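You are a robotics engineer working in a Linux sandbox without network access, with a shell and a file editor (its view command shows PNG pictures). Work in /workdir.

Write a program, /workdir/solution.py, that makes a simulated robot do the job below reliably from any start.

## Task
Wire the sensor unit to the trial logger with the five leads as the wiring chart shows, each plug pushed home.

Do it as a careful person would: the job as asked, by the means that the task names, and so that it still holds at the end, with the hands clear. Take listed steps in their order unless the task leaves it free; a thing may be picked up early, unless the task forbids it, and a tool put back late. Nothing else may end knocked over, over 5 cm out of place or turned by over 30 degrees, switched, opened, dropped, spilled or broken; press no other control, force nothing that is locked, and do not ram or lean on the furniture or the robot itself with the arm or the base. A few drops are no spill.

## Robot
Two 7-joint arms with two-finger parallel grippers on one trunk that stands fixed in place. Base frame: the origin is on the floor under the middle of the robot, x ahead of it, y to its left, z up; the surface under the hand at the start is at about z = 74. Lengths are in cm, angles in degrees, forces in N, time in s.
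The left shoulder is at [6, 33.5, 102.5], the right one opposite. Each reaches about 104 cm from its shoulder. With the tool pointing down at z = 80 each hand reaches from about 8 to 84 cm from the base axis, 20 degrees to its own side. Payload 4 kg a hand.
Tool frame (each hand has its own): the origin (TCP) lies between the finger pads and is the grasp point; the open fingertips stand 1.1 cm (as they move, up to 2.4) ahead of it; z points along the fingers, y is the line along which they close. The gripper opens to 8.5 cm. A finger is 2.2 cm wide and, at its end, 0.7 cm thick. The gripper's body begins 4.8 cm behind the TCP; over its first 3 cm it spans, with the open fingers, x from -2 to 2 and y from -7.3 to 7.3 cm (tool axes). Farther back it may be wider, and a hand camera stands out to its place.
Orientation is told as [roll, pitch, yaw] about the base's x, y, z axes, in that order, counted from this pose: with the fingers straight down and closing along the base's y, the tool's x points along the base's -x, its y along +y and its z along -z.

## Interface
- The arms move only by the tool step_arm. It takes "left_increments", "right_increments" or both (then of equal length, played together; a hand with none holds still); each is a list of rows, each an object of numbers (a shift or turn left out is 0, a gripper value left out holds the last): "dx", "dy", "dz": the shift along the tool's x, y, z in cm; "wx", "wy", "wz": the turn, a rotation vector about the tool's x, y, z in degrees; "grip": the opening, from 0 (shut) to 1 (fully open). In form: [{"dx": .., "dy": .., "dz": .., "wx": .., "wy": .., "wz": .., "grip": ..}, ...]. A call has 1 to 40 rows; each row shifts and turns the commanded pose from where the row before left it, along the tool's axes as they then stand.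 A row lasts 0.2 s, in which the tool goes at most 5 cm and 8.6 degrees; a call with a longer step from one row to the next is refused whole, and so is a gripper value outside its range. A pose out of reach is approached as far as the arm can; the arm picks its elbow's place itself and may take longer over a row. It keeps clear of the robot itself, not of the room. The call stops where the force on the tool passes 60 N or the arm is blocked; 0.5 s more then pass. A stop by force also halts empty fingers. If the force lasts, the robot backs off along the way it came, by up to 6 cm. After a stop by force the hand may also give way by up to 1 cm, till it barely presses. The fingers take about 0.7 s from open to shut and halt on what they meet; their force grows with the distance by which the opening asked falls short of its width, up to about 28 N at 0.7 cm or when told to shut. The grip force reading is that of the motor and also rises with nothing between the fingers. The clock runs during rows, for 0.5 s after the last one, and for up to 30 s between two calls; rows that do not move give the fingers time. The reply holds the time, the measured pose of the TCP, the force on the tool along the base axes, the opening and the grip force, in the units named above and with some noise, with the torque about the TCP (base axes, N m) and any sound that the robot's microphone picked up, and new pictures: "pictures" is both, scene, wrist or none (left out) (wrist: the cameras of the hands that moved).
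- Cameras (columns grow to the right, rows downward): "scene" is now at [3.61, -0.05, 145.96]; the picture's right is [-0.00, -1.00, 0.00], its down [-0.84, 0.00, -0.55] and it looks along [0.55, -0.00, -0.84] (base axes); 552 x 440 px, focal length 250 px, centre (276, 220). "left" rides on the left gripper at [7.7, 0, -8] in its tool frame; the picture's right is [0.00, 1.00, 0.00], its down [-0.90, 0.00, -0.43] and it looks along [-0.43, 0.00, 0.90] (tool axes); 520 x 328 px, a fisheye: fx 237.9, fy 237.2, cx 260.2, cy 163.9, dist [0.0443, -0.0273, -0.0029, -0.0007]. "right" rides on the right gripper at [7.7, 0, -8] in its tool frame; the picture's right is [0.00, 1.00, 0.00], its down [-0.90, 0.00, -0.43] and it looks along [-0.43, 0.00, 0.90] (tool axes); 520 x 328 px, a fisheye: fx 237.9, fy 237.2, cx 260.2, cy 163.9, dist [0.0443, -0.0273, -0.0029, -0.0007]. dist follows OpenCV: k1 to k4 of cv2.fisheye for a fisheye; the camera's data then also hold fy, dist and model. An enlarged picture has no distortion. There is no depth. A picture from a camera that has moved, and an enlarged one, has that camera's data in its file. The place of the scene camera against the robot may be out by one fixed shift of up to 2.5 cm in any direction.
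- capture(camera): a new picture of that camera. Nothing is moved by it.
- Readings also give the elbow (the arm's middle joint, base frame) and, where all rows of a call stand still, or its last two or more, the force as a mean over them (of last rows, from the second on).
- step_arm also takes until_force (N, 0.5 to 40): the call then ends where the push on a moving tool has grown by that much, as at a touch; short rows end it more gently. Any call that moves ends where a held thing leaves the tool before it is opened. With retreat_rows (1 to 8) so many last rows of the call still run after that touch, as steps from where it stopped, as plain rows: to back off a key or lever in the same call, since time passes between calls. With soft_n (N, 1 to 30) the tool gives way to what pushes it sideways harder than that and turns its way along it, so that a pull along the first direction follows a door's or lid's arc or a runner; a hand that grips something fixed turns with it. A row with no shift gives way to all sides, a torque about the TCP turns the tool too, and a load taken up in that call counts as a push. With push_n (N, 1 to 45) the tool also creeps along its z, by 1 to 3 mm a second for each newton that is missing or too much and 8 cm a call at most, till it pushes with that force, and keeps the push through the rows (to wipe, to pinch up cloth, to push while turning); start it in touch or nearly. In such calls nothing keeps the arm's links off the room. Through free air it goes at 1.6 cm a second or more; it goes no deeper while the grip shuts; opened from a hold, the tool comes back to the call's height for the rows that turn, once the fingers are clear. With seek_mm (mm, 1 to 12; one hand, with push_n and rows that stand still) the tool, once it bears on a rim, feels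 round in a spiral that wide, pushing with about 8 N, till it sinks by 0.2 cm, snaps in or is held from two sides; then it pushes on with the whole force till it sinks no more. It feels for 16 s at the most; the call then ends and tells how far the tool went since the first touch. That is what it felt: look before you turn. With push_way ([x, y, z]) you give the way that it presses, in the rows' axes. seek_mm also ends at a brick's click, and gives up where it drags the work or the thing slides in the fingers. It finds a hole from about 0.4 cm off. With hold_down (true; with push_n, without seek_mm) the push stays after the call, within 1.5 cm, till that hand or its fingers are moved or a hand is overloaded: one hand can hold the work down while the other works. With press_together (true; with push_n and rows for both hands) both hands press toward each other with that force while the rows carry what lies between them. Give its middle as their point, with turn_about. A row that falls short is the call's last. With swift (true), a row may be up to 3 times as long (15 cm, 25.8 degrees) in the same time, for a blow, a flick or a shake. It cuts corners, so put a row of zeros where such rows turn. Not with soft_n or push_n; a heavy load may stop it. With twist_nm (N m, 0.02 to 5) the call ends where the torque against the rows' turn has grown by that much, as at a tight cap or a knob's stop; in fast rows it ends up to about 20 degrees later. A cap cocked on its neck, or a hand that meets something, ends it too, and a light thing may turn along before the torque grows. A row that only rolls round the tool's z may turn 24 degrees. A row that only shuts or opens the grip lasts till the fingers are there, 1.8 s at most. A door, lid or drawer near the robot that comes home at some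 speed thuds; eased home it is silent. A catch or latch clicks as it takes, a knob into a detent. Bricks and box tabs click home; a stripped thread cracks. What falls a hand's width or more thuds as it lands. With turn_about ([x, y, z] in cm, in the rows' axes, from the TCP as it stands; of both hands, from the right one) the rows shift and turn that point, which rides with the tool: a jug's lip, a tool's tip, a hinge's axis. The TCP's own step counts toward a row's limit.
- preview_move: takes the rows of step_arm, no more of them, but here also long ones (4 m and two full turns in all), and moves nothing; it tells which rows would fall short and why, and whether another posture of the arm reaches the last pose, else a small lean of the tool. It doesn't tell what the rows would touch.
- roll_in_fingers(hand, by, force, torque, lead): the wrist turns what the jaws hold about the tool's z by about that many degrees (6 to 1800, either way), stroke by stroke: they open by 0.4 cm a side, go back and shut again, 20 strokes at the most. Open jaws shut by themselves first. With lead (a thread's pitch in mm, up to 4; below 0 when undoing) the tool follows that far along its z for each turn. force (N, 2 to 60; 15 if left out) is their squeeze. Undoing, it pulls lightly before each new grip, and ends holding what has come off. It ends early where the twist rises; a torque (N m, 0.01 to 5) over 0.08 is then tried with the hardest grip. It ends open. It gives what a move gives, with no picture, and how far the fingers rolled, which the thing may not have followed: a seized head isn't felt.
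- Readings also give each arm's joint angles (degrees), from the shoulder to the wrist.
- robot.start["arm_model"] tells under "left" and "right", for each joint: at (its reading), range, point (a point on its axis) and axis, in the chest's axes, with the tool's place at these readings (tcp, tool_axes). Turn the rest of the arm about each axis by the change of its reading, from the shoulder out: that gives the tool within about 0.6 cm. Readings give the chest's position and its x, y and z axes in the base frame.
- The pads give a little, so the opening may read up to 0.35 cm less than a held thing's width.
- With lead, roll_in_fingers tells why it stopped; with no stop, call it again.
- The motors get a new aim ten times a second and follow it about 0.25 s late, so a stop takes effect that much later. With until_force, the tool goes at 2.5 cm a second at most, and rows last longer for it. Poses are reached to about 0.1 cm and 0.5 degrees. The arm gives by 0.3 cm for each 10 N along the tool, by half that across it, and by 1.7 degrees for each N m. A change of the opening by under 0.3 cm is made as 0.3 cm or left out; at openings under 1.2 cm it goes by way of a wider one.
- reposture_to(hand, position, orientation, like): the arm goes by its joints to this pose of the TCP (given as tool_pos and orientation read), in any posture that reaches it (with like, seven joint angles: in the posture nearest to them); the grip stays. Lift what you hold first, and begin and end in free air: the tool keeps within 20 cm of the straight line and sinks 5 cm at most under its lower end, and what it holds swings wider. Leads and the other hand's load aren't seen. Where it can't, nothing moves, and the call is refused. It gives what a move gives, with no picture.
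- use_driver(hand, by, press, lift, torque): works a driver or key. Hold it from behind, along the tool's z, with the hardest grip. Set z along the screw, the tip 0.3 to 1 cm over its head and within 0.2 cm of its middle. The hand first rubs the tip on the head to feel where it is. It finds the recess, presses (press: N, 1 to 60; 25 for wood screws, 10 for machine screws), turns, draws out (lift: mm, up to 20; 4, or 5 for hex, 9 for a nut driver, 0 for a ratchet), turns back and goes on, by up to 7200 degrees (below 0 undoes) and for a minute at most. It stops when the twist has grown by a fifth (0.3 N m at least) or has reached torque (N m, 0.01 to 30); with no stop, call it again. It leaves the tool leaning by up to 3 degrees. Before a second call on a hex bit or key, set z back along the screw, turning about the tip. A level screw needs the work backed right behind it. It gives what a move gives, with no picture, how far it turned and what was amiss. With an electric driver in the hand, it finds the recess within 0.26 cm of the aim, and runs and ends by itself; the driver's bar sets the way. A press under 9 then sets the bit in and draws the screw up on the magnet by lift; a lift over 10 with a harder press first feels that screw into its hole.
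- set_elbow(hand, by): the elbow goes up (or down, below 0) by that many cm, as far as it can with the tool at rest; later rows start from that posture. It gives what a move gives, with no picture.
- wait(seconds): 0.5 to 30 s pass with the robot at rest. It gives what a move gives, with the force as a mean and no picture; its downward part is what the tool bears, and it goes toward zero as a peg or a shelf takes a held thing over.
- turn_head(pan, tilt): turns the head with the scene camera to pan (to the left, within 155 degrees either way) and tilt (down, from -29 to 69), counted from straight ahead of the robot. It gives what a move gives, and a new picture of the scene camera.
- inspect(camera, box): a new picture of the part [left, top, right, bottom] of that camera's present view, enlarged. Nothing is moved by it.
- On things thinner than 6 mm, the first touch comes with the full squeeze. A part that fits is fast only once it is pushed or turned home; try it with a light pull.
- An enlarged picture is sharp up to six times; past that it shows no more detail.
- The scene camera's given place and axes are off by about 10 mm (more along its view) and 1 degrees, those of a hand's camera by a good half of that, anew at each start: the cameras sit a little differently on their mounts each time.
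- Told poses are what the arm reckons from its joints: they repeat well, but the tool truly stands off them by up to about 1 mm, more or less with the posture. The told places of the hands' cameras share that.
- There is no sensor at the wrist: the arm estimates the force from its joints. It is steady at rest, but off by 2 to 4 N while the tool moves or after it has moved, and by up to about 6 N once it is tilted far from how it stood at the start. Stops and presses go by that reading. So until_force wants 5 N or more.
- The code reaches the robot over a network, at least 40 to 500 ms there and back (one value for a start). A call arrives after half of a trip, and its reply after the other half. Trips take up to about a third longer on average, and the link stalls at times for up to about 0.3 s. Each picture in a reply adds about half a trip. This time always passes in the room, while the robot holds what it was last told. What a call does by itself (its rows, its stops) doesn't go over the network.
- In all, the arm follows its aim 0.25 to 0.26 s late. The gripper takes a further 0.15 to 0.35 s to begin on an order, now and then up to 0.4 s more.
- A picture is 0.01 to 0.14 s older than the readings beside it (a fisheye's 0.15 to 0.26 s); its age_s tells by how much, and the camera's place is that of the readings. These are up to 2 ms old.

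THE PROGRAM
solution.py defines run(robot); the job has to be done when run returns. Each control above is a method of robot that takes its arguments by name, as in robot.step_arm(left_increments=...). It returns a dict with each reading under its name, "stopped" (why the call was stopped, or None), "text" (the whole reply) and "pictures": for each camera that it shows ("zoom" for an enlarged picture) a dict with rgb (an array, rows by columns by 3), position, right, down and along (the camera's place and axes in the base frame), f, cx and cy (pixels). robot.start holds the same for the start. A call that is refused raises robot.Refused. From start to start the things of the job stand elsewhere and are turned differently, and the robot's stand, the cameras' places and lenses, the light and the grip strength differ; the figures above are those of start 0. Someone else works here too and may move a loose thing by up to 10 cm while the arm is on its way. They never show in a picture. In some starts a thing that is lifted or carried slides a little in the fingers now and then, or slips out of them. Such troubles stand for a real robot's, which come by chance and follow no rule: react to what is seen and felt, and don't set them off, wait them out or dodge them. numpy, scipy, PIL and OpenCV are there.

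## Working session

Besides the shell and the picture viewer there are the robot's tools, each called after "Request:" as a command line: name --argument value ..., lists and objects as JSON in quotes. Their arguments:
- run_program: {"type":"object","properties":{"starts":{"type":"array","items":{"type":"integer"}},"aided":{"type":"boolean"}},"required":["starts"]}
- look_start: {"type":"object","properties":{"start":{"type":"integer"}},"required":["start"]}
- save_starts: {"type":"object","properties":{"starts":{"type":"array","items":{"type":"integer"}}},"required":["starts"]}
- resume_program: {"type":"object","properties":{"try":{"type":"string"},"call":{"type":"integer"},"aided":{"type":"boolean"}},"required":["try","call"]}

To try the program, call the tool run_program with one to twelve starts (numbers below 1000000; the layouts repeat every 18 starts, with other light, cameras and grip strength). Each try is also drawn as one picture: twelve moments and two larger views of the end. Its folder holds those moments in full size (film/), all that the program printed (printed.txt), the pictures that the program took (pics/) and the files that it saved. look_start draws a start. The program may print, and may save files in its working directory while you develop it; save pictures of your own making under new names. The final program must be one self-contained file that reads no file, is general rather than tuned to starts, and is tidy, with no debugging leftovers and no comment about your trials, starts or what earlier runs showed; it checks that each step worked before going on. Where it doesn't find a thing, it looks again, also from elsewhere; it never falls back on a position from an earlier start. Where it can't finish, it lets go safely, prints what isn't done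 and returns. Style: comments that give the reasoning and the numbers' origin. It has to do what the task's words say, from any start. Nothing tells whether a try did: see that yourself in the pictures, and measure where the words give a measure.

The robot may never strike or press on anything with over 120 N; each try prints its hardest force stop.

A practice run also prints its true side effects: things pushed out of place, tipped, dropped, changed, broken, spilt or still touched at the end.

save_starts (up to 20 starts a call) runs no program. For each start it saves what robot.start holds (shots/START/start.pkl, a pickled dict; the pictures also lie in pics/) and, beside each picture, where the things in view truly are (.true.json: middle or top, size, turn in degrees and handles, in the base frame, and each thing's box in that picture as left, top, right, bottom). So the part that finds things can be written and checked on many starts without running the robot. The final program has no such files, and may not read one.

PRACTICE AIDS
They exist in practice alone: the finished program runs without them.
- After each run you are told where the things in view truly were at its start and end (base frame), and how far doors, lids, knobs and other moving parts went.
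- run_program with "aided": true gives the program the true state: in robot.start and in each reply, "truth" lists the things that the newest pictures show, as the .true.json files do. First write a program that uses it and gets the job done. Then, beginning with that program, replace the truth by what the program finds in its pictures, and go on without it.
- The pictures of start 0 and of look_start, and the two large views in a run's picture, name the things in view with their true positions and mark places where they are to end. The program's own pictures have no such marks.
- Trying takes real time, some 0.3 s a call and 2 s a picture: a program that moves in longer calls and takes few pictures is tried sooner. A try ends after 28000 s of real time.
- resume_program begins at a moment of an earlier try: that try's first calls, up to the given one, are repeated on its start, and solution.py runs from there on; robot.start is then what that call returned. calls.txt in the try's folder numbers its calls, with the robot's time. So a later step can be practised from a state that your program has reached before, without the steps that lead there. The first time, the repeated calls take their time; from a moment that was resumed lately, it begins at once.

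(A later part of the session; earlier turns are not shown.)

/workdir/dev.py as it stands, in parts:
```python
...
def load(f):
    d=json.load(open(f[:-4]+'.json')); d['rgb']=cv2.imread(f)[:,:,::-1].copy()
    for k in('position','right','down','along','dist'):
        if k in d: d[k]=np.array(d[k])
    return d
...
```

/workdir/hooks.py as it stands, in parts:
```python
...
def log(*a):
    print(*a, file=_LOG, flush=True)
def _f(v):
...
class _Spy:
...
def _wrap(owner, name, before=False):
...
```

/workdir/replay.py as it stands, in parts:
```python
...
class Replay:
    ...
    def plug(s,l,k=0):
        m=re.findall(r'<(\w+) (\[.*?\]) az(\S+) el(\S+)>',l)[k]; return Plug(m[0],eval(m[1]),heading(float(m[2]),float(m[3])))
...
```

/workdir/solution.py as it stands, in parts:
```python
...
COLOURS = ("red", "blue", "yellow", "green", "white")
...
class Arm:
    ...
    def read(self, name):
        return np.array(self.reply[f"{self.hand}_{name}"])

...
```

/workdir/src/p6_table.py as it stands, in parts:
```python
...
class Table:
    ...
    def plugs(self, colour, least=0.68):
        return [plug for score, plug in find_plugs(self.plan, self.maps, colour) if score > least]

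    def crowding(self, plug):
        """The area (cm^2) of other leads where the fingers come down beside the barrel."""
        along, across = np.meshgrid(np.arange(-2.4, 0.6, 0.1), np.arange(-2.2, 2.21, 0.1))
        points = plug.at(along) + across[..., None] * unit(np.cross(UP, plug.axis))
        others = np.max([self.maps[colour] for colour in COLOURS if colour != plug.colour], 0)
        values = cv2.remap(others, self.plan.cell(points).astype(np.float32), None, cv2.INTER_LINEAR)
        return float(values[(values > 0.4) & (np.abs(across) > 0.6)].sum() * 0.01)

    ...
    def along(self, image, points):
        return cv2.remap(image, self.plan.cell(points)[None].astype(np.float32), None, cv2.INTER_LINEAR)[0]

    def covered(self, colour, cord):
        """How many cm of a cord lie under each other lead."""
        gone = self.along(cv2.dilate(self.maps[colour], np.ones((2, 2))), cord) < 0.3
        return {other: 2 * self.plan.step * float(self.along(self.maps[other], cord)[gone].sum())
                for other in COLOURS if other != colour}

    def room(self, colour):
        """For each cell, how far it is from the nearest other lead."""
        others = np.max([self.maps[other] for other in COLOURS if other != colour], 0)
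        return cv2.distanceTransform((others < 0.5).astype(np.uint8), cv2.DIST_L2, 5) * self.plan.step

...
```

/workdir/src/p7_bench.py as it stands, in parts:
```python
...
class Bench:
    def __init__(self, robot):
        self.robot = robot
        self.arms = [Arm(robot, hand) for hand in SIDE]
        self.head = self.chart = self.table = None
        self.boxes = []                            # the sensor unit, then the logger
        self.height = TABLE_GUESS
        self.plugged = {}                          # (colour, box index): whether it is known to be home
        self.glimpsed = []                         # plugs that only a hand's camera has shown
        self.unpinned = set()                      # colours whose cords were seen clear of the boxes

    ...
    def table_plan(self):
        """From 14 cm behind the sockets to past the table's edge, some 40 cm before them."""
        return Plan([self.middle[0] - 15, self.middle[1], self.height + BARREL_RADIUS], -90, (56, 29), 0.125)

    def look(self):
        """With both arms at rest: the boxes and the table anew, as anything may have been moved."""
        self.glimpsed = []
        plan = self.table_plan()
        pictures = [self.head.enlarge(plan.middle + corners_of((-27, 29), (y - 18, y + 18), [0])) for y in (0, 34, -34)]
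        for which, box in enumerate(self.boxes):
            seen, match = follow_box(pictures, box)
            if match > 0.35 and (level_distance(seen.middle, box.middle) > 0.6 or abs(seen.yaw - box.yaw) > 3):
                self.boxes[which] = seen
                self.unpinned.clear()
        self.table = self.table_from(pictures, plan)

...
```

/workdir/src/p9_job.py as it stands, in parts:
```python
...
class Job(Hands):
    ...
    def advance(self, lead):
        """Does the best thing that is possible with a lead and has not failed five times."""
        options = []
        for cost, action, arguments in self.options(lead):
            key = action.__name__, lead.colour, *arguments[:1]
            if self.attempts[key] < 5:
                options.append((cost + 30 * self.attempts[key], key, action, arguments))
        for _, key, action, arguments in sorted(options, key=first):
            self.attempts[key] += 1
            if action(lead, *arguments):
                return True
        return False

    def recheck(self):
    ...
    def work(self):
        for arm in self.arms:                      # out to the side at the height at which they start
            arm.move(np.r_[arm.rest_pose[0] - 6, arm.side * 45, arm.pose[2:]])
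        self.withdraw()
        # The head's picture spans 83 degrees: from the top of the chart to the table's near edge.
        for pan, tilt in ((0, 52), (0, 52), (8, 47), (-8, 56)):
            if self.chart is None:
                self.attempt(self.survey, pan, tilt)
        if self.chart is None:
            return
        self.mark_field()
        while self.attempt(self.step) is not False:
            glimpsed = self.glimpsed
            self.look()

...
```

```bash
cd /workdir && cat src/p2_box.py src/p3_plug.py src/p4_chart.py
```

```text
# ---------------------------------------------------------------------------
# The two boxes
# ---------------------------------------------------------------------------
PRINT_STEP = 0.15        # cm a cell; the lettering's strokes are about this wide


class Box:
    """`middle` is the middle socket's mouth; `yaw` points along the row of sockets, to the
    right as one reads the labels. The labels are on the side that faces the robot."""

    def __init__(self, middle, yaw, print_=None):
        self.middle, self.yaw, self.print = np.array(middle, float), float(yaw), print_

    def moved(self, middle, yaw):
        return Box(middle, yaw, self.print)

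    def learn_print(self, pictures):
        self.print = print_of(*self.top_plan(PRINT_STEP, -0.4).draw(pictures), PRINT_STEP)

    def point(self, right, back=0.0, up=0.0):
        right, back, up = (np.asarray(v, float)[..., None] for v in (right, back, up))
        return self.middle + right * heading(self.yaw) + back * heading(self.yaw + 90) + up * UP

    def local(self, points):
        return (points - self.middle) @ np.array([heading(self.yaw), heading(self.yaw + 90), UP]).T

    def socket(self, index):
        return self.point((np.asarray(index) - 2) * PITCH)

    def corners(self, margin=0.0):
        signs = np.array(list(itertools.product((-1, 1), (-1, 1), (0, -1))))
        return self.point(*(signs * [BOX_HALF_LENGTH + margin, BOX_HALF_WIDTH + margin, BOX_HEIGHT]).T)

    def distance(self, points):
        """From the box's surface; below zero inside it."""
        d = (np.abs(self.local(points) + [0, 0, BOX_HEIGHT / 2])
             - [BOX_HALF_LENGTH, BOX_HALF_WIDTH, BOX_HEIGHT / 2])
        return np.linalg.norm(np.maximum(d, 0), axis=-1) + np.minimum(d.max(-1), 0)

    def top_plan(self, step, margin=0.0):
        return Plan(self.middle, self.yaw, (BOX_HALF_LENGTH + margin, BOX_HALF_WIDTH + margin), step)


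def paleness(rgb):
    """High on the white rings and print, low on both the red and the dark top."""
    return rgb[..., 1:].min(-1)


def ring_response(rgb, step):
    """How much each cell of a plan looks like a socket: a pale ring, dark inside and all round."""
    pale = np.log(paleness(rgb) + 15)
    n = int(1.6 / step)
    x, y = np.meshgrid(*[np.arange(-n, n + 1) * step] * 2)
    r, quarter = np.hypot(x, y), (np.arctan2(y, x) + np.pi / 4) // (np.pi / 2) % 4

    def mean(mask):
        return cv2.filter2D(pale, -1, (mask / mask.sum()).astype(np.float32))

    ring = (r > HOLE_RADIUS + 0.1) & (r < RING_RADIUS - 0.1)
    around = (r > RING_RADIUS + 0.15) & (r < 1.6)
    rims = np.min([mean(ring & (quarter == k)) - mean(around & (quarter == k)) for k in range(4)], 0)
    return np.maximum(np.minimum(rims, 2 * (mean(ring) - mean(r < HOLE_RADIUS - 0.1))), 0)


def find_rows(picture, plan):
    """The two best rows of five free sockets on a plan, as (score, box, whether it is red)."""
    rgb, seen = plan.draw([picture])
    response = cv2.dilate(ring_response(rgb, plan.step) * seen, np.ones((3, 3), np.uint8))
    best, best_yaw = np.zeros_like(response), np.zeros_like(response)
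    for yaw in np.arange(-150.0, -29.0, 1.5):       # the labels face the robot, within 60 degrees
        stride = plan.directions @ heading(yaw) * PITCH / plan.step
        five = [cv2.warpAffine(response, np.c_[np.eye(2), k * stride], response.shape[::-1]) for k in range(-2, 3)]
        total = 0.5 * (np.mean(five, 0) + np.min(five, 0))
        best_yaw[total > best] = yaw
        best = np.maximum(best, total)
    best, rows = blur(best, 1.0), []
    for _ in range(2):
        row, column = np.unravel_index(best.argmax(), best.shape)
        box = Box(plan.place((column, row)), float(best_yaw[row, column]))
        top = box.distance(plan.points) < 0.1
        red, green, _ = np.median(rgb[top], 0)
        rows.append((float(best[row, column]), box, bool(red > 1.6 * green)))
        best[box.distance(plan.points) < 4] = 0
    return rows


def sight_rings(picture, box):
    """The pixel of each free socket's middle, for a box that is known to about 0.2 cm in
    this picture. Gives (socket index, pixel) pairs."""
    sightings = []
    for index in range(5):
        near = box.socket(index)
        if not picture.inside(picture.project(near + RING_RADIUS * heading([0, 90, 180, 270])), 4).all():
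            continue

        def ring(x, _):
            angles = np.arange(0, 360, 12)
            return near + [x[0], x[1], 0] + (RING_RADIUS + x[2]) * heading(angles), heading(angles + 90)

        x, found = fit_outline([picture], ring, [0.25, 0.25, 0.06], paler=True)
        if found.mean() > 0.75:
            sightings.append((index, picture.project(near + [x[0], x[1], 0])))
    return sightings


def print_of(rgb, seen, step):
    """The rings and lettering on a plan, without the shading."""
    pale = np.log(paleness(rgb) + 15)
    return (blur(pale, 0.15 / step) - blur(pale, 0.9 / step)) * cv2.erode(seen.astype(np.float32), np.ones((7, 7)))


def track_box(pictures, box, shift, turn):
    """Where the box's top matches its remembered print best, within `shift` cm and `turn` degrees
    of where it was. The print still shows when plugs fill the sockets. Gives (box, match)."""
    step = PRINT_STEP
    plan = box.top_plan(step, shift + BOX_HALF_LENGTH * np.sin(np.radians(turn)) + 0.5)
    image = print_of(*plan.draw(pictures), step)
    angles = np.arange(-turn, turn + 0.1, 1.5)
    turns = [cv2.getRotationMatrix2D(tuple(map(float, plan.half)), -angle, 1) for angle in angles]
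    # A fine chequer is laid over the picture, or a blank patch would match anything.
    chequer = np.float32(np.indices(image.shape).sum(0) % 2 - 0.5) * 0.4 * box.print.std()
    match = np.array([cv2.matchTemplate(cv2.warpAffine(image, m, image.shape[::-1]) + chequer, box.print,
                                        cv2.TM_CCOEFF_NORMED) for m in turns])
    inner = match[1:-1, 1:-1, 1:-1]
    best = np.array(np.unravel_index(inner.argmax(), inner.shape)) + 1
    offset = [peak_offset(*(match[tuple(best + k * d)] for k in (-1, 0, 1))) for d in np.eye(3, dtype=int)]
    cell = (best + offset)[:0:-1] + np.array(box.print.shape[::-1]) // 2
    middle = plan.place(cv2.invertAffineTransform(turns[best[0]]) @ [*cell, 1])
    return box.moved(middle, box.yaw + angles[best[0]] + 1.5 * offset[0]), float(inner.max())


def follow_box(pictures, box):
    """Finds the box again. Someone may have moved it by 10 cm, but as plugs and cords hide more
    and more of its print, another place has to match clearly better than the old one."""
    near, match = track_box(pictures, box, 1.5, 4.5)
    far, far_match = track_box(pictures, box, 13, 36)
    return track_box(pictures, far, 1, 4.5) if far_match > match + 0.1 else (near, match)


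# ---------------------------------------------------------------------------
# Plugs and cords
# ---------------------------------------------------------------------------
TIP = BARREL_LENGTH / 2 + PIN_LENGTH      # from the barrel's middle


class Plug:
    """`middle` is the middle of the barrel and `axis` points from there to the pin's tip."""

    def __init__(self, colour, middle, axis):
        self.colour, self.middle, self.axis = colour, np.array(middle, float), unit(axis)

    def at(self, along):
        return self.middle + np.asarray(along, float)[..., None] * self.axis

    def outline(self, eye, with_pin):
        """The edges of barrel, sleeve and pin as seen from `eye`, for fit_outline."""
        to_eye = eye - self.middle
        near = to_eye - (to_eye @ self.axis) * self.axis
        gap, near = np.linalg.norm(near), unit(near)
        across = np.cross(self.axis, near)
        half, points, directions = BARREL_LENGTH / 2, [], []
        tail = -half - SLEEVE_LENGTH
        for ends, radii, count in (((-half + 0.15, half - 0.15), (BARREL_RADIUS,) * 2, 14),
                                   ((-half - 0.2, tail + 0.2), (0.38, 0.30), 3),
                                   ((half + 0.5, TIP - 0.4), (PIN_RADIUS,) * 2, 9))[:2 + with_pin]:
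            radius = np.linspace(*radii, count)[:, None]
            for side in (-1, 1):
                points.append(self.at(np.linspace(*ends, count)) + radius * (side * across + radius / gap * near))
                directions.append(np.tile(self.axis, (count, 1)))
        # An end that faces the eye shows the far half of its rim, and the foot of what stands on
        # it; an end that faces away shows the near half of its rim.
        for along, radius, foot, outer, inner in ((half, BARREL_RADIUS, PIN_RADIUS, (35, 45, 55), (5, 15)),
                                                  (-half, BARREL_RADIUS, SLEEVE_RADIUS, (45, 52, 59), (6, 18)),
                                                  (tail, 0.27, CORD_RADIUS, (), (6, 18, 30)),
                                                  (TIP, TIP_RADIUS, None, (6, 18, 30, 42), ()))[:3 + with_pin]:
            facing = (to_eye @ self.axis - along) * along > 0
            for angles, rim, size in ((outer, -near if facing else near, radius),
                                      (inner, near, foot if facing else radius)):
                if angles:
                    cos, sin, _ = heading(np.outer([-1, 1], angles).ravel()).T[..., None]
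                    points.append(self.at(along) + size * (cos * rim + sin * across))
                    directions.append(cos * across - sin * rim)
        return np.vstack(points), np.vstack(directions)


def fit_plug(pictures, plug, shifts, turns, pivot=0.0, with_pin=True):
    """Refines a plug's pose. It may be off by the three `shifts` (vectors, cm) and the two `turns`
    (rotation vectors, degrees) about the point `pivot` cm along it. Also returns the share of
    its outline that was seen."""
    def posed(x):
        axis = Rotation.from_rotvec(x[3:] @ np.array(turns), degrees=True).apply(plug.axis)
        return Plug(plug.colour, plug.at(pivot) + x[:3] @ np.array(shifts) - pivot * axis, axis)

    x, found = fit_outline(pictures, lambda x, eye: posed(x).outline(eye, with_pin), np.ones(5))
    return posed(x), found.mean(1).min()


def measure_rise(picture, colour, socket):
    """How far the plug in a socket stands above home, or None if none is seen there."""
    home = socket + BARREL_LENGTH / 2 * UP
    toward = unit((picture.position - socket) * [1, 1, 0])
    across = np.cross(UP, toward)
    plug, seen = fit_plug([picture], Plug(colour, home + 0.5 * UP, -UP), [UP, 0.02 * toward, 0.12 * across],
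                          [2 * toward, across], pivot=BARREL_LENGTH / 2, with_pin=False)
    return plug.middle[2] - home[2] if seen > 0.6 else None


# Each lead's colour beside that of the table top, which cancels light and colour cast: with
# l = log(colour / table), the values are l(red) - l(green), l(blue) - l(green) and the largest l.
TINTS = {"red": (0.85, 0.08, 0.0), "blue": (-0.45, 0.72, 0.25), "yellow": (0.09, -0.94, 0.17),
         "green": (-0.73, -0.30, -0.1), "white": (-0.08, 0.16, 0.55)}


def colour_maps(rgb, table):
    """For each lead, how much of its colour each cell has (0 to 1); also how black it is."""
    level = np.log((rgb + 4) / (table + 4))
    hue = level[..., [0, 2]] - level[..., 1:2]
    light = level.max(-1)
    maps = {}
    for colour, tint in TINTS.items():
        tint = np.float32(tint[:2])
        if colour == "white":
            maps[colour] = (np.clip(level[..., 2] / 0.25 - 0.6, 0, 1)
                            * np.clip(3 - np.linalg.norm(hue - tint, axis=-1) / 0.12, 0, 1))
        else:
            share = hue @ tint / (tint @ tint)
            astray = np.linalg.norm(hue - share[..., None] * tint, axis=-1) / np.maximum(share, 0.1)
            maps[colour] = (np.clip(share / 0.35 - 0.7, 0, 1) * np.clip(3 - astray / 0.2, 0, 1)
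                            * np.clip(light / 0.3 + 4, 0, 1))
    maps["black"] = np.clip(-light / 0.6 - 0.5, 0, 1)
    return {name: values.astype(np.float32) for name, values in maps.items()}


def find_plugs(plan, maps, colour):
    """Plugs of that colour that lie on the plan, best first, as (score, plug). A plug is a
    barrel-sized patch with none of its colour beside it or ahead, and a black sleeve behind."""
    own = maps[colour]
    blobs = blur(own, 0.55 / plan.step) - blur(own, 1.6 / plan.step)
    size = 2 * int(1.2 / plan.step) + 1
    rows, columns = np.nonzero((blobs == cv2.dilate(blobs, np.ones((size, size), np.uint8))) & (blobs > 0.17))
    azimuths = np.arange(0, 360, 5.0)
    shifts = np.array([(x, y, 0) for x in np.arange(-0.6, 0.7, 0.2) for y in np.arange(-0.6, 0.7, 0.2)])
    found = []
    for k in np.argsort(-blobs[rows, columns])[:25]:
        middles = plan.place((columns[k], rows[k])) + shifts

        def mean(image, alongs, acrosses):
            along, across = (g.ravel()[:, None] for g in np.meshgrid(alongs, acrosses))
            offsets = along * heading(azimuths)[:, None] + across * heading(azimuths + 90)[:, None]
            cells = plan.cell(middles[:, None, None] + offsets).astype(np.float32)
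            return cv2.remap(image, cells.reshape(-1, len(along), 2), None, cv2.INTER_LINEAR).mean(1)

        body = np.linspace(-1.35, 1.35, 5)
        score = (mean(own, body, [-0.45, 0, 0.45]) - mean(own, body, [-1.15, 1.15]) - mean(own, [2.1, 2.6], [-0.5, 0.5])
                 - 0.5 * mean(own, [-2.1], [-0.4, 0, 0.4]) + 0.5 * mean(maps["black"], [-1.95, -2.3], [-0.1, 0.1])
                 + 0.2 * (mean(own, [-3.0, -3.5, -4.0], [0]) - mean(own, [3.0, 3.5, 4.0], [0]))) / 1.7
        shift, azimuth = divmod(int(score.argmax()), len(azimuths))
        found.append((float(score.max()), Plug(colour, middles[shift], heading(azimuths[azimuth]))))
    kept = []
    for score, plug in sorted(found, key=lambda item: -item[0]):
        if all(np.linalg.norm(plug.middle - other.middle) > 2 for _, other in kept):
            kept.append((score, plug))
    return kept


# ---------------------------------------------------------------------------
# The wiring chart. Each row has a sensor label, a swatch in the lead's colour and a logger label.
# The words are set in the same type as on the boxes, so they are matched as shapes.
# ---------------------------------------------------------------------------
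def find_swatches(picture, table, boxes):
    """The corners (top left, top right, bottom right, bottom left) of the four coloured swatches."""
    maps = colour_maps(picture.rgb, table)
    allowed = np.ones(picture.rgb.shape[:2], np.uint8)
    for box in boxes:
        cv2.fillConvexPoly(allowed, cv2.convexHull(picture.project(box.corners(0.5)).astype(np.int32)), 0)
    pixels_per_cm = picture.focal[0] / np.linalg.norm(boxes[0].middle - picture.position)
    bridge = np.ones((3, 2 * int(5 * pixels_per_cm) + 1), np.uint8)     # across the word on a swatch
    colours, patches = COLOURS[:4], []
    for colour in colours:
        mask = cv2.morphologyEx((maps[colour] > 0.6) * allowed, cv2.MORPH_CLOSE, bridge)
        quads = []
        for contour in cv2.findContours(mask, cv2.RETR_EXTERNAL, cv2.CHAIN_APPROX_NONE)[0]:
            points = contour[:, 0].astype(float)
            quad = points[(points @ np.array([[-1, -1], [1, -1], [1, 1], [-1, 1]]).T).argmax(0)]
            if cv2.contourArea(contour) > max(15 * pixels_per_cm ** 2, 0.6 * cv2.contourArea(np.float32(quad))):
                quads.append(quad)
        patches.append(quads)
    # The swatches stand in one column; other coloured things in the room do not.
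    columns = sorted(itertools.product(*patches), key=lambda quads: np.std(quads, 0).sum())
    if not columns:
        raise Trouble("the chart's swatches are not in view")
    return dict(zip(colours, columns[0]))


def word_shape(ink):
    """The word in a strip (ink high), cut to its size and scaled to a common one; None if blank."""
    paper, full = np.percentile(ink, [40, 98])
    ink = np.clip((ink - paper) / max(full - paper, 1e-3), 0, 1).astype(np.float32)
    _, _, stats, _ = cv2.connectedComponentsWithStats((ink > 0.5).astype(np.uint8))
    height = len(ink)
    letters = np.array([(x, y, x + w, y + h) for x, y, w, h, _ in stats[1:] if y > 0 and y + h < height < 5 * h])
    if len(letters) == 0:
        return None
    (left, top), (right, bottom) = letters[:, :2].min(0), letters[:, 2:].max(0)
    shape = blur(cv2.resize(ink[top:bottom, left:right], (96, 24), interpolation=cv2.INTER_AREA), 1.6).ravel()
    return unit(shape - shape.mean())


def read_labels(pictures, box):
    """The shapes of the five words in front of a box's sockets."""
    plans = [Plan(box.point((index - 2) * PITCH, -2.6), box.yaw, (1.95, 1.1), 0.03) for index in range(5)]
    shapes = [word_shape(paleness(plan.draw(pictures)[0])) for plan in plans]
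    if any(shape is None for shape in shapes):
        raise Trouble("a socket's label is not legible")
    return np.array(shapes)


def match_words(words, labels):
    """Which label each word is, and the worst of the five likenesses. What all five have in
    common (such as a leading "CH") is taken off first, so that only their differences count."""
    if any(word is None for word in words):
        return None, -1.0
    likeness = unit(words - np.mean(words, 0)) @ unit(labels - labels.mean(0)).T
    rows, order = linear_sum_assignment(-likeness)
    return order, likeness[rows, order].min()


def read_chart(picture, swatches, labels):
    """For each lead's colour, its socket's index on the sensor unit and on the logger."""
    colours = sorted(swatches, key=lambda colour: swatches[colour][:, 1].mean())
    ends = np.array([[(swatches[c][0] + swatches[c][3]) / 2, (swatches[c][1] + swatches[c][2]) / 2] for c in colours])
    # The white swatch does not stand out from the card: its row is the one left over. The chart
    # is redrawn square for each place that this row might have, and the words decide.
    width, pitch, readings = 240, 80, []
    for white in range(5):
        rows = [row for row in range(5) if row != white]
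        square = np.array([[(width, (row + 0.5) * pitch), (2 * width, (row + 0.5) * pitch)] for row in rows])
        homography, _ = cv2.findHomography(ends.reshape(-1, 2), square.reshape(-1, 2))
        ink = -cv2.warpPerspective(picture.rgb, homography, (3 * width, 5 * pitch)).mean(2).reshape(5, pitch, -1)
        strips = (ink[:, :, int(0.22 * width):int(0.98 * width)], ink[:, :, int(2.03 * width):int(2.65 * width)])
        orders, likenesses = zip(*(match_words([word_shape(row) for row in strip], words)
                                   for strip, words in zip(strips, labels)))
        readings.append((min(likenesses), colours[:white] + ["white"] + colours[white:], orders))
    likeness, colours, orders = max(readings, key=lambda reading: reading[0])
    if likeness < 0.5:
        raise Trouble("the chart's words do not match the labels")
    return {colour: (int(orders[0][row]), int(orders[1][row])) for row, colour in enumerate(colours)}
```

```bash
cd /workdir && cat hooks.py summ.py seq.py replay.py mont.py last.py pic.py
```

```text
# ======================= development hooks =======================
import time as _time, traceback as _tb, json as _json
_LOG = open("log.txt", "w")
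def log(*a):
    print(*a, file=_LOG, flush=True)
def _f(v):
    if isinstance(v, Plug): return f"<{v.colour} {np.round(v.middle,2).tolist()} az{azimuth_of(v.axis):.1f} el{elevation_of(v.axis):.1f}>"
    if isinstance(v, Box): return f"<box {np.round(v.middle,2).tolist()} {v.yaw:.1f}>"
    if isinstance(v, End): return _f(v[1:3])
    if isinstance(v, list) and v and all(isinstance(x, np.ndarray) and x.size == 7 for x in v): return _f(v[-1]) + "v" * (len(v) - 1)
    if isinstance(v, Arm): return v.hand
    if isinstance(v, (Picture, Plan)): return "."
    if isinstance(v, np.ndarray): return str(np.round(v, 2).tolist() if v.size != 7 else np.round(v).astype(int).tolist()).replace(' ', '') if v.size < 8 else "arr"
    if isinstance(v, (list, tuple)): return "[" + " ".join(_f(x) for x in v[:12]) + "]"
    if isinstance(v, dict) and any(isinstance(k, tuple) for k in v): return "{}"
    if isinstance(v, dict): return "{" + " ".join(f"{k}:{_f(x)}" for k, x in v.items()) + "}"
    if isinstance(v, (float, np.floating)): return f"{v:.2f}"
    return str(v)
class _Spy:
    def __init__(s, robot):
        s._r = robot; s.start = robot.start; s.Refused = robot.Refused; s.n = 0; s.p = 0; s.colour = "?"
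    def __getattr__(s, name):
        def call(**k):
            try: r = getattr(s._r, name)(**k)
            except s.Refused as e:
                log("   REFUSED", name, e); raise
            s.n += 1
            s.p = s.p + len(r.get("pictures") or {})
            hand = k.get("hand") or next((h for h in SIDE if h + "_increments" in k), None)
            extra = [l for l in r["text"].split("\n") if l and not l.startswith(("left_", "right_", "chest", "head", "clock", "left j", "right j"))]
            if name == "preview_move": log(f"   #{s.n} preview {hand}", r["text"][:130].replace("\n", " "))
            elif hand:
                if k.get(hand + "_increments") != [{}] or len(k) > 1:
                    o = r[hand + "_orientation"]
                    log(f"   #{s.n} {name[:4]} t{r['clock']} {hand[0]} {r[hand+'_tool_pos']} o{o[1]},{o[2]} F{r[hand+'_contact_force']} w{r[hand+'_width']}/{r[hand+'_finger_force']} q{np.round(r[hand+'_joint angles']).astype(int).tolist()}".replace(", ", ","), " | ".join(extra)[:260])
            else: log(f"   #{s.n} {name} {k.get('camera','')} pic{s.p}")
            for t in r.get("truth") or []:
                if "plug" in t["name"] and t["name"].startswith(getattr(s, "colour", "?")) and t["foot_top_z"][1] > 76 and hand and name != "preview_move" and k.get(hand + "_increments") != [{}]:
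                    log("        true", t["centre"], "tilt", t.get("tilt"))
            return r
        return call
def _wrap(owner, name, before=False):
    f = owner[name] if isinstance(owner, dict) else getattr(owner, name)
    def g(*a, **k):
        if before: log(">>", name, _f([x for x in a if not isinstance(x, (Job, Table))]))
        try: r = f(*a, **k)
        except Trouble as e:
            log("!!", name, e); raise
        if r is not None or not before: log("  =", name, _f(r))
        return r
    if isinstance(owner, dict): owner[name] = g
    else: setattr(owner, name, g)
for _n in ("solve_sightings", "fit_plug", "read_chart", "measure_rise"): _wrap(globals(), _n)
_wrap(Table, "crowding")
_pin = Table.pinned
def _pin2(self, cord):
    r = _pin(self, cord)
    return r
Table.pinned = _pin2
for _n in [n for n, v in vars(Job).items() if callable(v) and not isinstance(v, staticmethod) and n not in ("__init__", "socket", "gap", "fits", "route", "route_to", "tether", "hindrance", "clear_places", "work", "ways_in", "table_from", "refine_box", "measure_hold", "sight_plug", "loose_ends", "try_plugging_anyhow")]: _wrap(Job, _n, True)
_tb0 = track_box
def track_box(p, box, shift, turn):
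    r = _tb0(p, box, shift, turn)
    if shift != 5 or turn != 4.5: log("  = track", _f(r))
    return r
_take = Job.take
def _take2(self, arm, p, plug, *a):
    self.robot.colour = plug.colour
    return _take(self, arm, p, plug, *a)
_le = Job.loose_ends
def _le2(self):
    r = _le(self)
    for e in r: log("     end", _f(e[:3]), "UNDER" if e.under else "", "hind", _f(float(self.hindrance(e.other, self.socket(e.plug.colour, e.which)))) if e.other else "")
    return r
Job.loose_ends = _le2
_tip = Job.tip_box
def _tip2(self, *a):
    _tip(self, *a)
    self.head.enlarge([b.corners(3) for b in self.boxes])
Job.tip_box = _tip2
_wrap(Job, "measure_hold"); _wrap(Job, "refine_box")
Job.take = _take2
_run = run
def run(robot):
    t = _time.time()
    try: _run(_Spy(robot))
    except Exception:
        log(_tb.format_exc()); print(_tb.format_exc()[-200:])
    log("real", _time.time() - t)
import sys,re,glob
for run in sys.argv[1:]:
  for d in sorted(glob.glob(f'/workdir/runs/{run}*')):
    try: L=open(d+'/log.txt').read().split('\n')
    except OSError: continue
    out=[]; t=0
    for i,l in enumerate(L):
        m=re.search(r' t([\d.]+) ',l)
        if m: t=float(m.group(1))
        if l.startswith('>> plug_in'):
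            m=re.match(r'>> plug_in \[<(\w+) .*?> (\d) \[([\d.]+) (\w+) <.*?el([\d.]+)',l); out.append(f'{m[1]}{m[2]}{m[4][0].upper()}{float(m[5]):.0f}c{float(m[3]):.0f}@{i}')
        elif l.startswith('>> shift'): out.append('SHIFT-'+l.split('<')[1].split()[0]+f'@{i}')
        elif l.startswith(('>> tip_box','>> press_home','>> revisit','>> unplug','>> try_drag','>> rescue','>> search')): out.append(l.split()[1].upper()+f'@{i}')
        elif l.startswith('  = measure_rise'): out.append('r'+l.split()[-1])
        elif l.startswith('!!') and not (L[i-1].startswith('!!')): out.append(f'[{l[3:70]}@{i}]')
        elif 'seek' in l or 'felt' in l: out.append(f'seek@{i}')
        elif 'REFUSED' in l: out.append(f'REF@{i}')
        elif 'heard' in l and 'snap' not in l: out.append(l[l.index('heard'):][:20]+f'@{i}')
        elif l.startswith('Traceback'): out.append('CRASH '+L[-3][:100] +L[-4][:100])
    print(d.split('/')[-1],f't={t:.0f}',' '.join(out),'\n')
# python3 seq.py run out cols scale ymid xmid line1 line2 ... : plan of the last look before each log line, with the shift drawn
import sys,re
from dev import *
exec(src())
from mont import *
run=sys.argv[1]; L=open(f'runs/{run}/log.txt').read().split('\n'); ims=[]
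for n in map(int,sys.argv[7:]):
    k=max(i for i in range(n) if L[i].startswith('>> look'))
    idx=[]
    for l in L[k+1:k+8]:
        if 'inspect scene' not in l: break
        idx.append(int(l.split('pic')[1]))
    m=[l for l in L[:n] if 'solve_sightings' in l]
    h=max(i for i in range(n) if L[i].startswith('>> calibrate_head'))
    mount=np.array(eval(re.search(r'\[(\[.*?\])',next(l for l in L[h:] if 'solve_sightings' in l))[1]))
    plan=Plan([float(sys.argv[6]),float(sys.argv[5]),74.7],-90,(40,24),0.125)
    im=np.ascontiguousarray(plan.draw([Picture(load(f),mount) for f in pics(run,*idx)])[0][...,::-1].astype(np.uint8))
    if n<len(L) and L[n].startswith(('>> shift','>> plug_in')):
        ps=re.findall(r'<\w+ (\[.*?\]) az(\S+)',L[n])[:2 if 'shift' in L[n] else 1]
        for (p,a),col in zip(ps,((0,255,255),(255,0,255))):
            p=Plug('',eval(p),heading(float(a))); cv2.arrowedLine(im,*[tuple(plan.cell(p.at(t)).astype(int).tolist()) for t in(-1.6,4.6)],col,1)
    cv2.putText(im,f'{run[4:]} {n} '+L[min(n,len(L)-1)][:18],(3,14),0,0.5,(0,255,255),1); ims.append(im)
mont(ims,sys.argv[2],int(sys.argv[3]),float(sys.argv[4]))
import re
from dev import *
from mont import *
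exec(src())
class Replay:
    def __init__(s,run):
        s.run=run; s.L=L=open(f'/workdir/runs/{run}/log.txt').read().split('\n')
        s.fs=[f for f in sorted(glob.glob(f'/workdir/runs/{run}/pics/*.png')) if '/000_' not in f]
        h=next(i for i,l in enumerate(L) if l.startswith('>> calibrate_head'))
        r=next(i for i,l in enumerate(L) if l.startswith('>> calibrate_hand [right'))
        sol=lambda a,b:[l for l in L[a:b] if 'solve_sightings' in l]
        m=lambda l:np.array(eval(re.search(r'\[(\[.*?\])',l)[1]))
        s.mount={'left':m(sol(0,r)[-1]),'right':m(sol(0,h)[-1]),'scene':m(sol(h,h+9)[0])}
        s.boxes=[s.box(sol(0,r)[-1]),s.box(sol(0,h)[-1])]
        for k,b in enumerate(s.boxes): b.learn_print([s.pic(h+1+k)])
    def box(s,l):
        m=re.search(r'<box (\[.*?\]) (\S+)>',l); return Box(eval(m[1]),float(m[2]))
    def pic(s,i):
        m=re.search(r'(\w+) pic(\d+)',s.L[i]); return Picture(load(s.fs[int(m[2])-1]),s.mount[m[1]])
    def plug(s,l,k=0):
        m=re.findall(r'<(\w+) (\[.*?\]) az(\S+) el(\S+)>',l)[k]; return Plug(m[0],eval(m[1]),heading(float(m[2]),float(m[3])))
    def arm(s,i):
        l=next(s.L[k] for k in range(i,0,-1) if re.match(r'   #\d+ (step|repo)',s.L[k]))
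        m=re.search(r' ([lr]) (\[.*?\]) o(\S+),(\S+) ',l); a=Arm.__new__(Arm); a.hand={'l':'left','r':'right'}[m[1]]
        # exact axes from the told camera
        a.reply={a.hand+'_tool_pos':eval(m[2]),a.hand+'_orientation':[0,float(m[3]),float(m[4])],a.hand+'_width':1.4}
        return a
    def find(s,start): return [i for i,l in enumerate(s.L) if l.startswith(start)]
import sys,cv2,numpy as np,os
def mont(files,out,cols=3,scale=1.0):
    ims=[cv2.imread(f) if isinstance(f,str) else f for f in files]
    h=max(i.shape[0] for i in ims); w=max(i.shape[1] for i in ims)
    rows=(len(ims)+cols-1)//cols
    g=np.zeros((rows*h,cols*w,3),np.uint8)
    for k,i in enumerate(ims):
        i=i.copy()
        if isinstance(files[k],str): cv2.putText(i,os.path.basename(files[k])[:-4],(3,14),0,0.5,(0,255,255),1)
        g[k//cols*h:k//cols*h+i.shape[0],k%cols*w:k%cols*w+i.shape[1]]=i
    if scale!=1: g=cv2.resize(g,None,fx=scale,fy=scale,interpolation=cv2.INTER_AREA if scale<1 else cv2.INTER_CUBIC)
    cv2.imwrite(out,g)
if __name__=='__main__':
    mont(sys.argv[4:],sys.argv[1],int(sys.argv[2]),float(sys.argv[3]))
def pics(run,*ns):
    import glob
    fs=[f for f in sorted(glob.glob(f'/workdir/runs/{run}/pics/*.png')) if '/000_' not in f]
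    return [fs[n-1 if n>0 else n] for n in ns]
# python3 last.py run out : whole-table plan of the last look
import sys,glob
from dev import *
exec(src())
def plan_of(run,idx):
    fs=[f for f in sorted(glob.glob(f'/workdir/runs/{run}/pics/*.png')) if '/000_' not in f]
    pics=[Picture(load(fs[i-1 if i>0 else i]),np.zeros(6)) for i in idx]
    plan=Plan([50,0,74.7],-90,(56,34),0.125)
    rgb,seen=plan.draw(pics)
    im=np.ascontiguousarray(rgb[...,::-1].astype(np.uint8))
    for x in range(20,90,10):
        c=plan.cell([x,55,74.7]).astype(int); cv2.putText(im,str(x),tuple(c),0,0.4,(0,255,255),1)
    for y in range(-50,51,10):
        c=plan.cell([17,y,74.7]).astype(int); cv2.putText(im,str(y),tuple(c),0,0.4,(0,255,255),1)
    return im
if __name__=='__main__':
    from mont import mont
    a=sys.argv[4:]
    mont([plan_of(r,[int(n),int(n)+1,int(n)+2]) for r,n in zip(a[::2],a[1::2])],sys.argv[1],int(sys.argv[2]),float(sys.argv[3]))
# python3 pic.py run out cols scale n1 n2 ...   (n = pic number in log.txt; negative from the end)
import sys,glob
from mont import mont
fs=[f for f in sorted(glob.glob(f'/workdir/runs/{sys.argv[1]}/pics/*.png')) if '/000_' not in f]
mont([fs[int(n)-1 if int(n)>0 else int(n)] for n in sys.argv[5:]],sys.argv[2],int(sys.argv[3]),float(sys.argv[4]))
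```

```bash
cd /workdir && python3 - <<'E'
import re
p='src/p6_table.py'; s=open(p).read()
a=s.index('    def covered('); b=s.index('    def room(')
s=s[:a]+'''    def is_covered(self, colour, cord):
        """Whether another lead lies over a cord: a crossing hides 0.25 cm of it or more."""
        gone = self.along(cv2.dilate(self.maps[colour], np.ones((2, 2))), cord) < 0.3
        return any(2 * self.plan.step * self.along(self.maps[other], cord)[gone].sum() > 0.15
                   for other in COLOURS if other != colour)

'''+s[b:]
open(p,'w').write(s)
p='src/p7_bench.py'; s=open(p).read()
s=s.replace('''        self.glimpsed = []
        plan = self.table_plan()''','''        plan = self.table_plan()''')
open(p,'w').write(s)
p='src/p9_job.py'; s=open(p).read()
s=s.replace('''        for _, key, action, arguments in sorted(options, key=first):
            self.attempts[key] += 1
            if action(lead, *arguments):
                return True
        return False
''','''        self.glimpsed = []                         # whatever is done now may move them
        for _, key, action, arguments in sorted(options, key=first):
            self.attempts[key] += 1
            if action(lead, *arguments):
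                return True
            self.attempts[key] -= 1
        return False
''')
s=s.replace('''            glimpsed = self.glimpsed
''','')
open(p,'w').write(s)
p='hooks.py'; s=open(p).read()
s=s.replace('''    if isinstance(v, End): return _f(v[1:3])
''','''    if isinstance(v, Lead): return f"L({v.lateness:.0f} {v.colour} {_f(v.plugs)} {v.under})"
    if callable(v) and hasattr(v, "__name__"): return v.__name__
''')
a=s.index('def _wrap(')
s=s[:a]+'''def _wrap(owner, name, before=False):
    f = owner[name] if isinstance(owner, dict) else getattr(owner, name)
    static = not isinstance(owner, dict) and any(isinstance(vars(c).get(name), staticmethod) for c in owner.__mro__)
    def g(*a, **k):
        if before: log(">>", name, _f([x for x in a if not isinstance(x, (Job, Table)) and not hasattr(x, "__next__")]))
        try: r = f(*a, **k)
        except Trouble as e:
            log("!!", name, e); raise
        if r is not None or not before: log("  =", name, _f(r))
        return r
    g.__name__ = name
    if isinstance(owner, dict): owner[name] = g
    else: setattr(owner, name, staticmethod(g) if static else g)
for _n in ("solve_sightings", "fit_plug", "read_chart", "measure_rise", "follow_box"): _wrap(globals(), _n)
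for _n in """rest find_boxes calibrate_hand calibrate_head study_chart survey look look_closer sight_box take lay_down enter_socket push rake
 see_home leave_socket plug_in reach_socket revisit unplug shift carry_box try_laying_anew try_drawing try_lifting try_searching try_dragging
 try_unplugging recheck""".split(): _wrap(Job, _n, True)
for _n in "measure_hold refine_box sight_lead sight_plug clear_places".split(): _wrap(Job, _n)
_opt = Job.options
def _opt2(self, lead):
    r = _opt(self, lead)
    log("  = options", lead.colour, " ".join(f"{a.__name__[4:]}{x[0] if x else ''}:{c:.0f}" for c, a, x in r),
        "crowd", _f([self.table.crowding(p) for p in lead.plugs.values()]))
    return r
Job.options = _opt2
_take = Job.take
def _take2(self, arm, p, plug, *a):
    self.robot.colour = plug.colour
    return _take(self, arm, p, plug, *a)
Job.take = _take2
_mb = Job.move_both
def _mb2(self, *a):
    _mb(self, *a)
    r = self.arms[1].reply
    log("        right", r["right_tool_pos"], r["right_contact_force"])
    log("        boxes", [(t["centre"], t.get("tilt"), t.get("turn")) for t in r.get("truth") or [] if t["name"].endswith(("unit", "logger"))])
Job.move_both = _mb2
_run = run
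def run(robot):
    t = _time.time()
    try: _run(_Spy(robot))
    except Exception:
        log(_tb.format_exc()); print(_tb.format_exc()[-200:])
    log("real", _time.time() - t, "cpu", _time.process_time())
'''
open(p,'w').write(s)
p='summ.py'; s=open(p).read()
s=s.replace("('>> tip_box','>> press_home','>> revisit','>> unplug','>> try_drag','>> rescue','>> search')","('>> carry_box','>> rake','>> revisit','>> unplug','>> try_drag','>> try_draw','>> look_closer','>> lay_down')")
s=s.replace("elif 'seek' in l or 'felt' in l: out.append(f'seek@{i}')","elif l.startswith('  = push False'): out.append('nosnap')")
s=s.replace("out.append('r'+l.split()[-1])","out.append('r'+l.split()[-1]) if l.split()[-1]=='None' or abs(float(l.split()[-1]))>0.15 else 0")
open(p,'w').write(s)
E
./build.sh; python3 -m pyflakes solution.py 2>/dev/null | head; cat t_r.py dev.py; ls shots; python3 -c "
import json;print(json.dumps(json.load(open('/workdir/shots/6/pics/000_scene.true.json')))[:900])"
```

```text
1907 solution.py
from dev import *
exec(src())
import pickle,time
st=pickle.load(open('shots/0/start.pkl','rb'))
class R: start=st
job=Job(R)
for arm in job.arms:
    t=time.time(); print(job.route(arm,arm.posture,REST_JOINTS),time.time()-t)
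job.boxes=[Box([71.6,17.1,78.8],-91.8),Box([70.85,-7.9,78.8],-103.8)]
job.chart=dict(red=(0,1),blue=(1,0),yellow=(2,3),green=(3,4),white=(4,2))
for arm in job.arms:
    arm.reply=dict(st); arm.reply[arm.hand+'_joint angles']=[-44,28,-50,93,-136,-87,50]
job.plugged['green',0]=True
ways={}
for x,y,az in ((58.66,-9.92,-75),(49.2,-10.6,-105),(52.2,-1.6,-135),(52.2,-1.6,-105),(45,-5,-150),(40,5,-170),(50,-25,-90),(45,-10,-120)):
    t=time.time()
    p=job.plan_plugging(Plug('green',[x,y,74.7],heading(az)),1,job.socket('green',0)+5*UP,ways)
    print(x,y,az,p and (round(p[0]),p[1].hand,round(elevation_of(p[2].axis)),[q.round().astype(int).tolist() for q in p[3]],[q.round().astype(int).tolist() for q in p[4]]),round(time.time()-t,1))
import json,glob,cv2,numpy as np,os,pickle
def load(f):
    d=json.load(open(f[:-4]+'.json')); d['rgb']=cv2.imread(f)[:,:,::-1].copy()
    for k in('position','right','down','along','dist'):
        if k in d: d[k]=np.array(d[k])
    return d
def src():
    return ''.join(open(f).read() for f in sorted(glob.glob('/workdir/src/p*.py')))
0
1
10
11
12
13
14
15
16
17
2
3
4
5
6
7
8
9
{"time_s": 0.0, "things": [{"name": "red lead", "centre": [44.9, -5.0, 74.3], "corners": [[43.3, -26.3, 74.7], [43.3, -26.3, 74.7], [45.5, 16.3, 74.7], [45.5, 16.3, 74.7]], "top_z": 74.7, "box": [228, 243, 377, 259]}, {"name": "red plug", "centre": [45.5, 19.7, 74.7], "size": [1.4, 1.4, 7.2], "yaw": 0.0, "tilt": 90, "foot_top_z": [73.9, 75.5], "box": [204, 242, 228, 247]}, {"name": "red plug", "centre": [43.1, -29.7, 74.7], "size": [1.4, 1.4, 7.2], "yaw": 178.0, "tilt": 90, "foot_top_z": [73.9, 75.5], "box": [377, 256, 404, 262]}, {"name": "blue lead", "centre": [56.0, -2.2, 74.3], "corners": [[55.3, 19.3, 74.7], [56.8, -23.6, 74.7], [56.8, -23.6, 74.7], [55.3, 19.3, 74.7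]], "top_z": 74.7, "box": [223, 215, 362, 222]}, {"name": "blue plug", "centre": [55.2, 22.7, 74.7], "size": [1.4, 1.4, 7.2], "yaw": -179.0, "tilt": 90, "foot_top_z": [73.9, 75.5], "box": [200, 214, 223, 219]}, {"name": 
```

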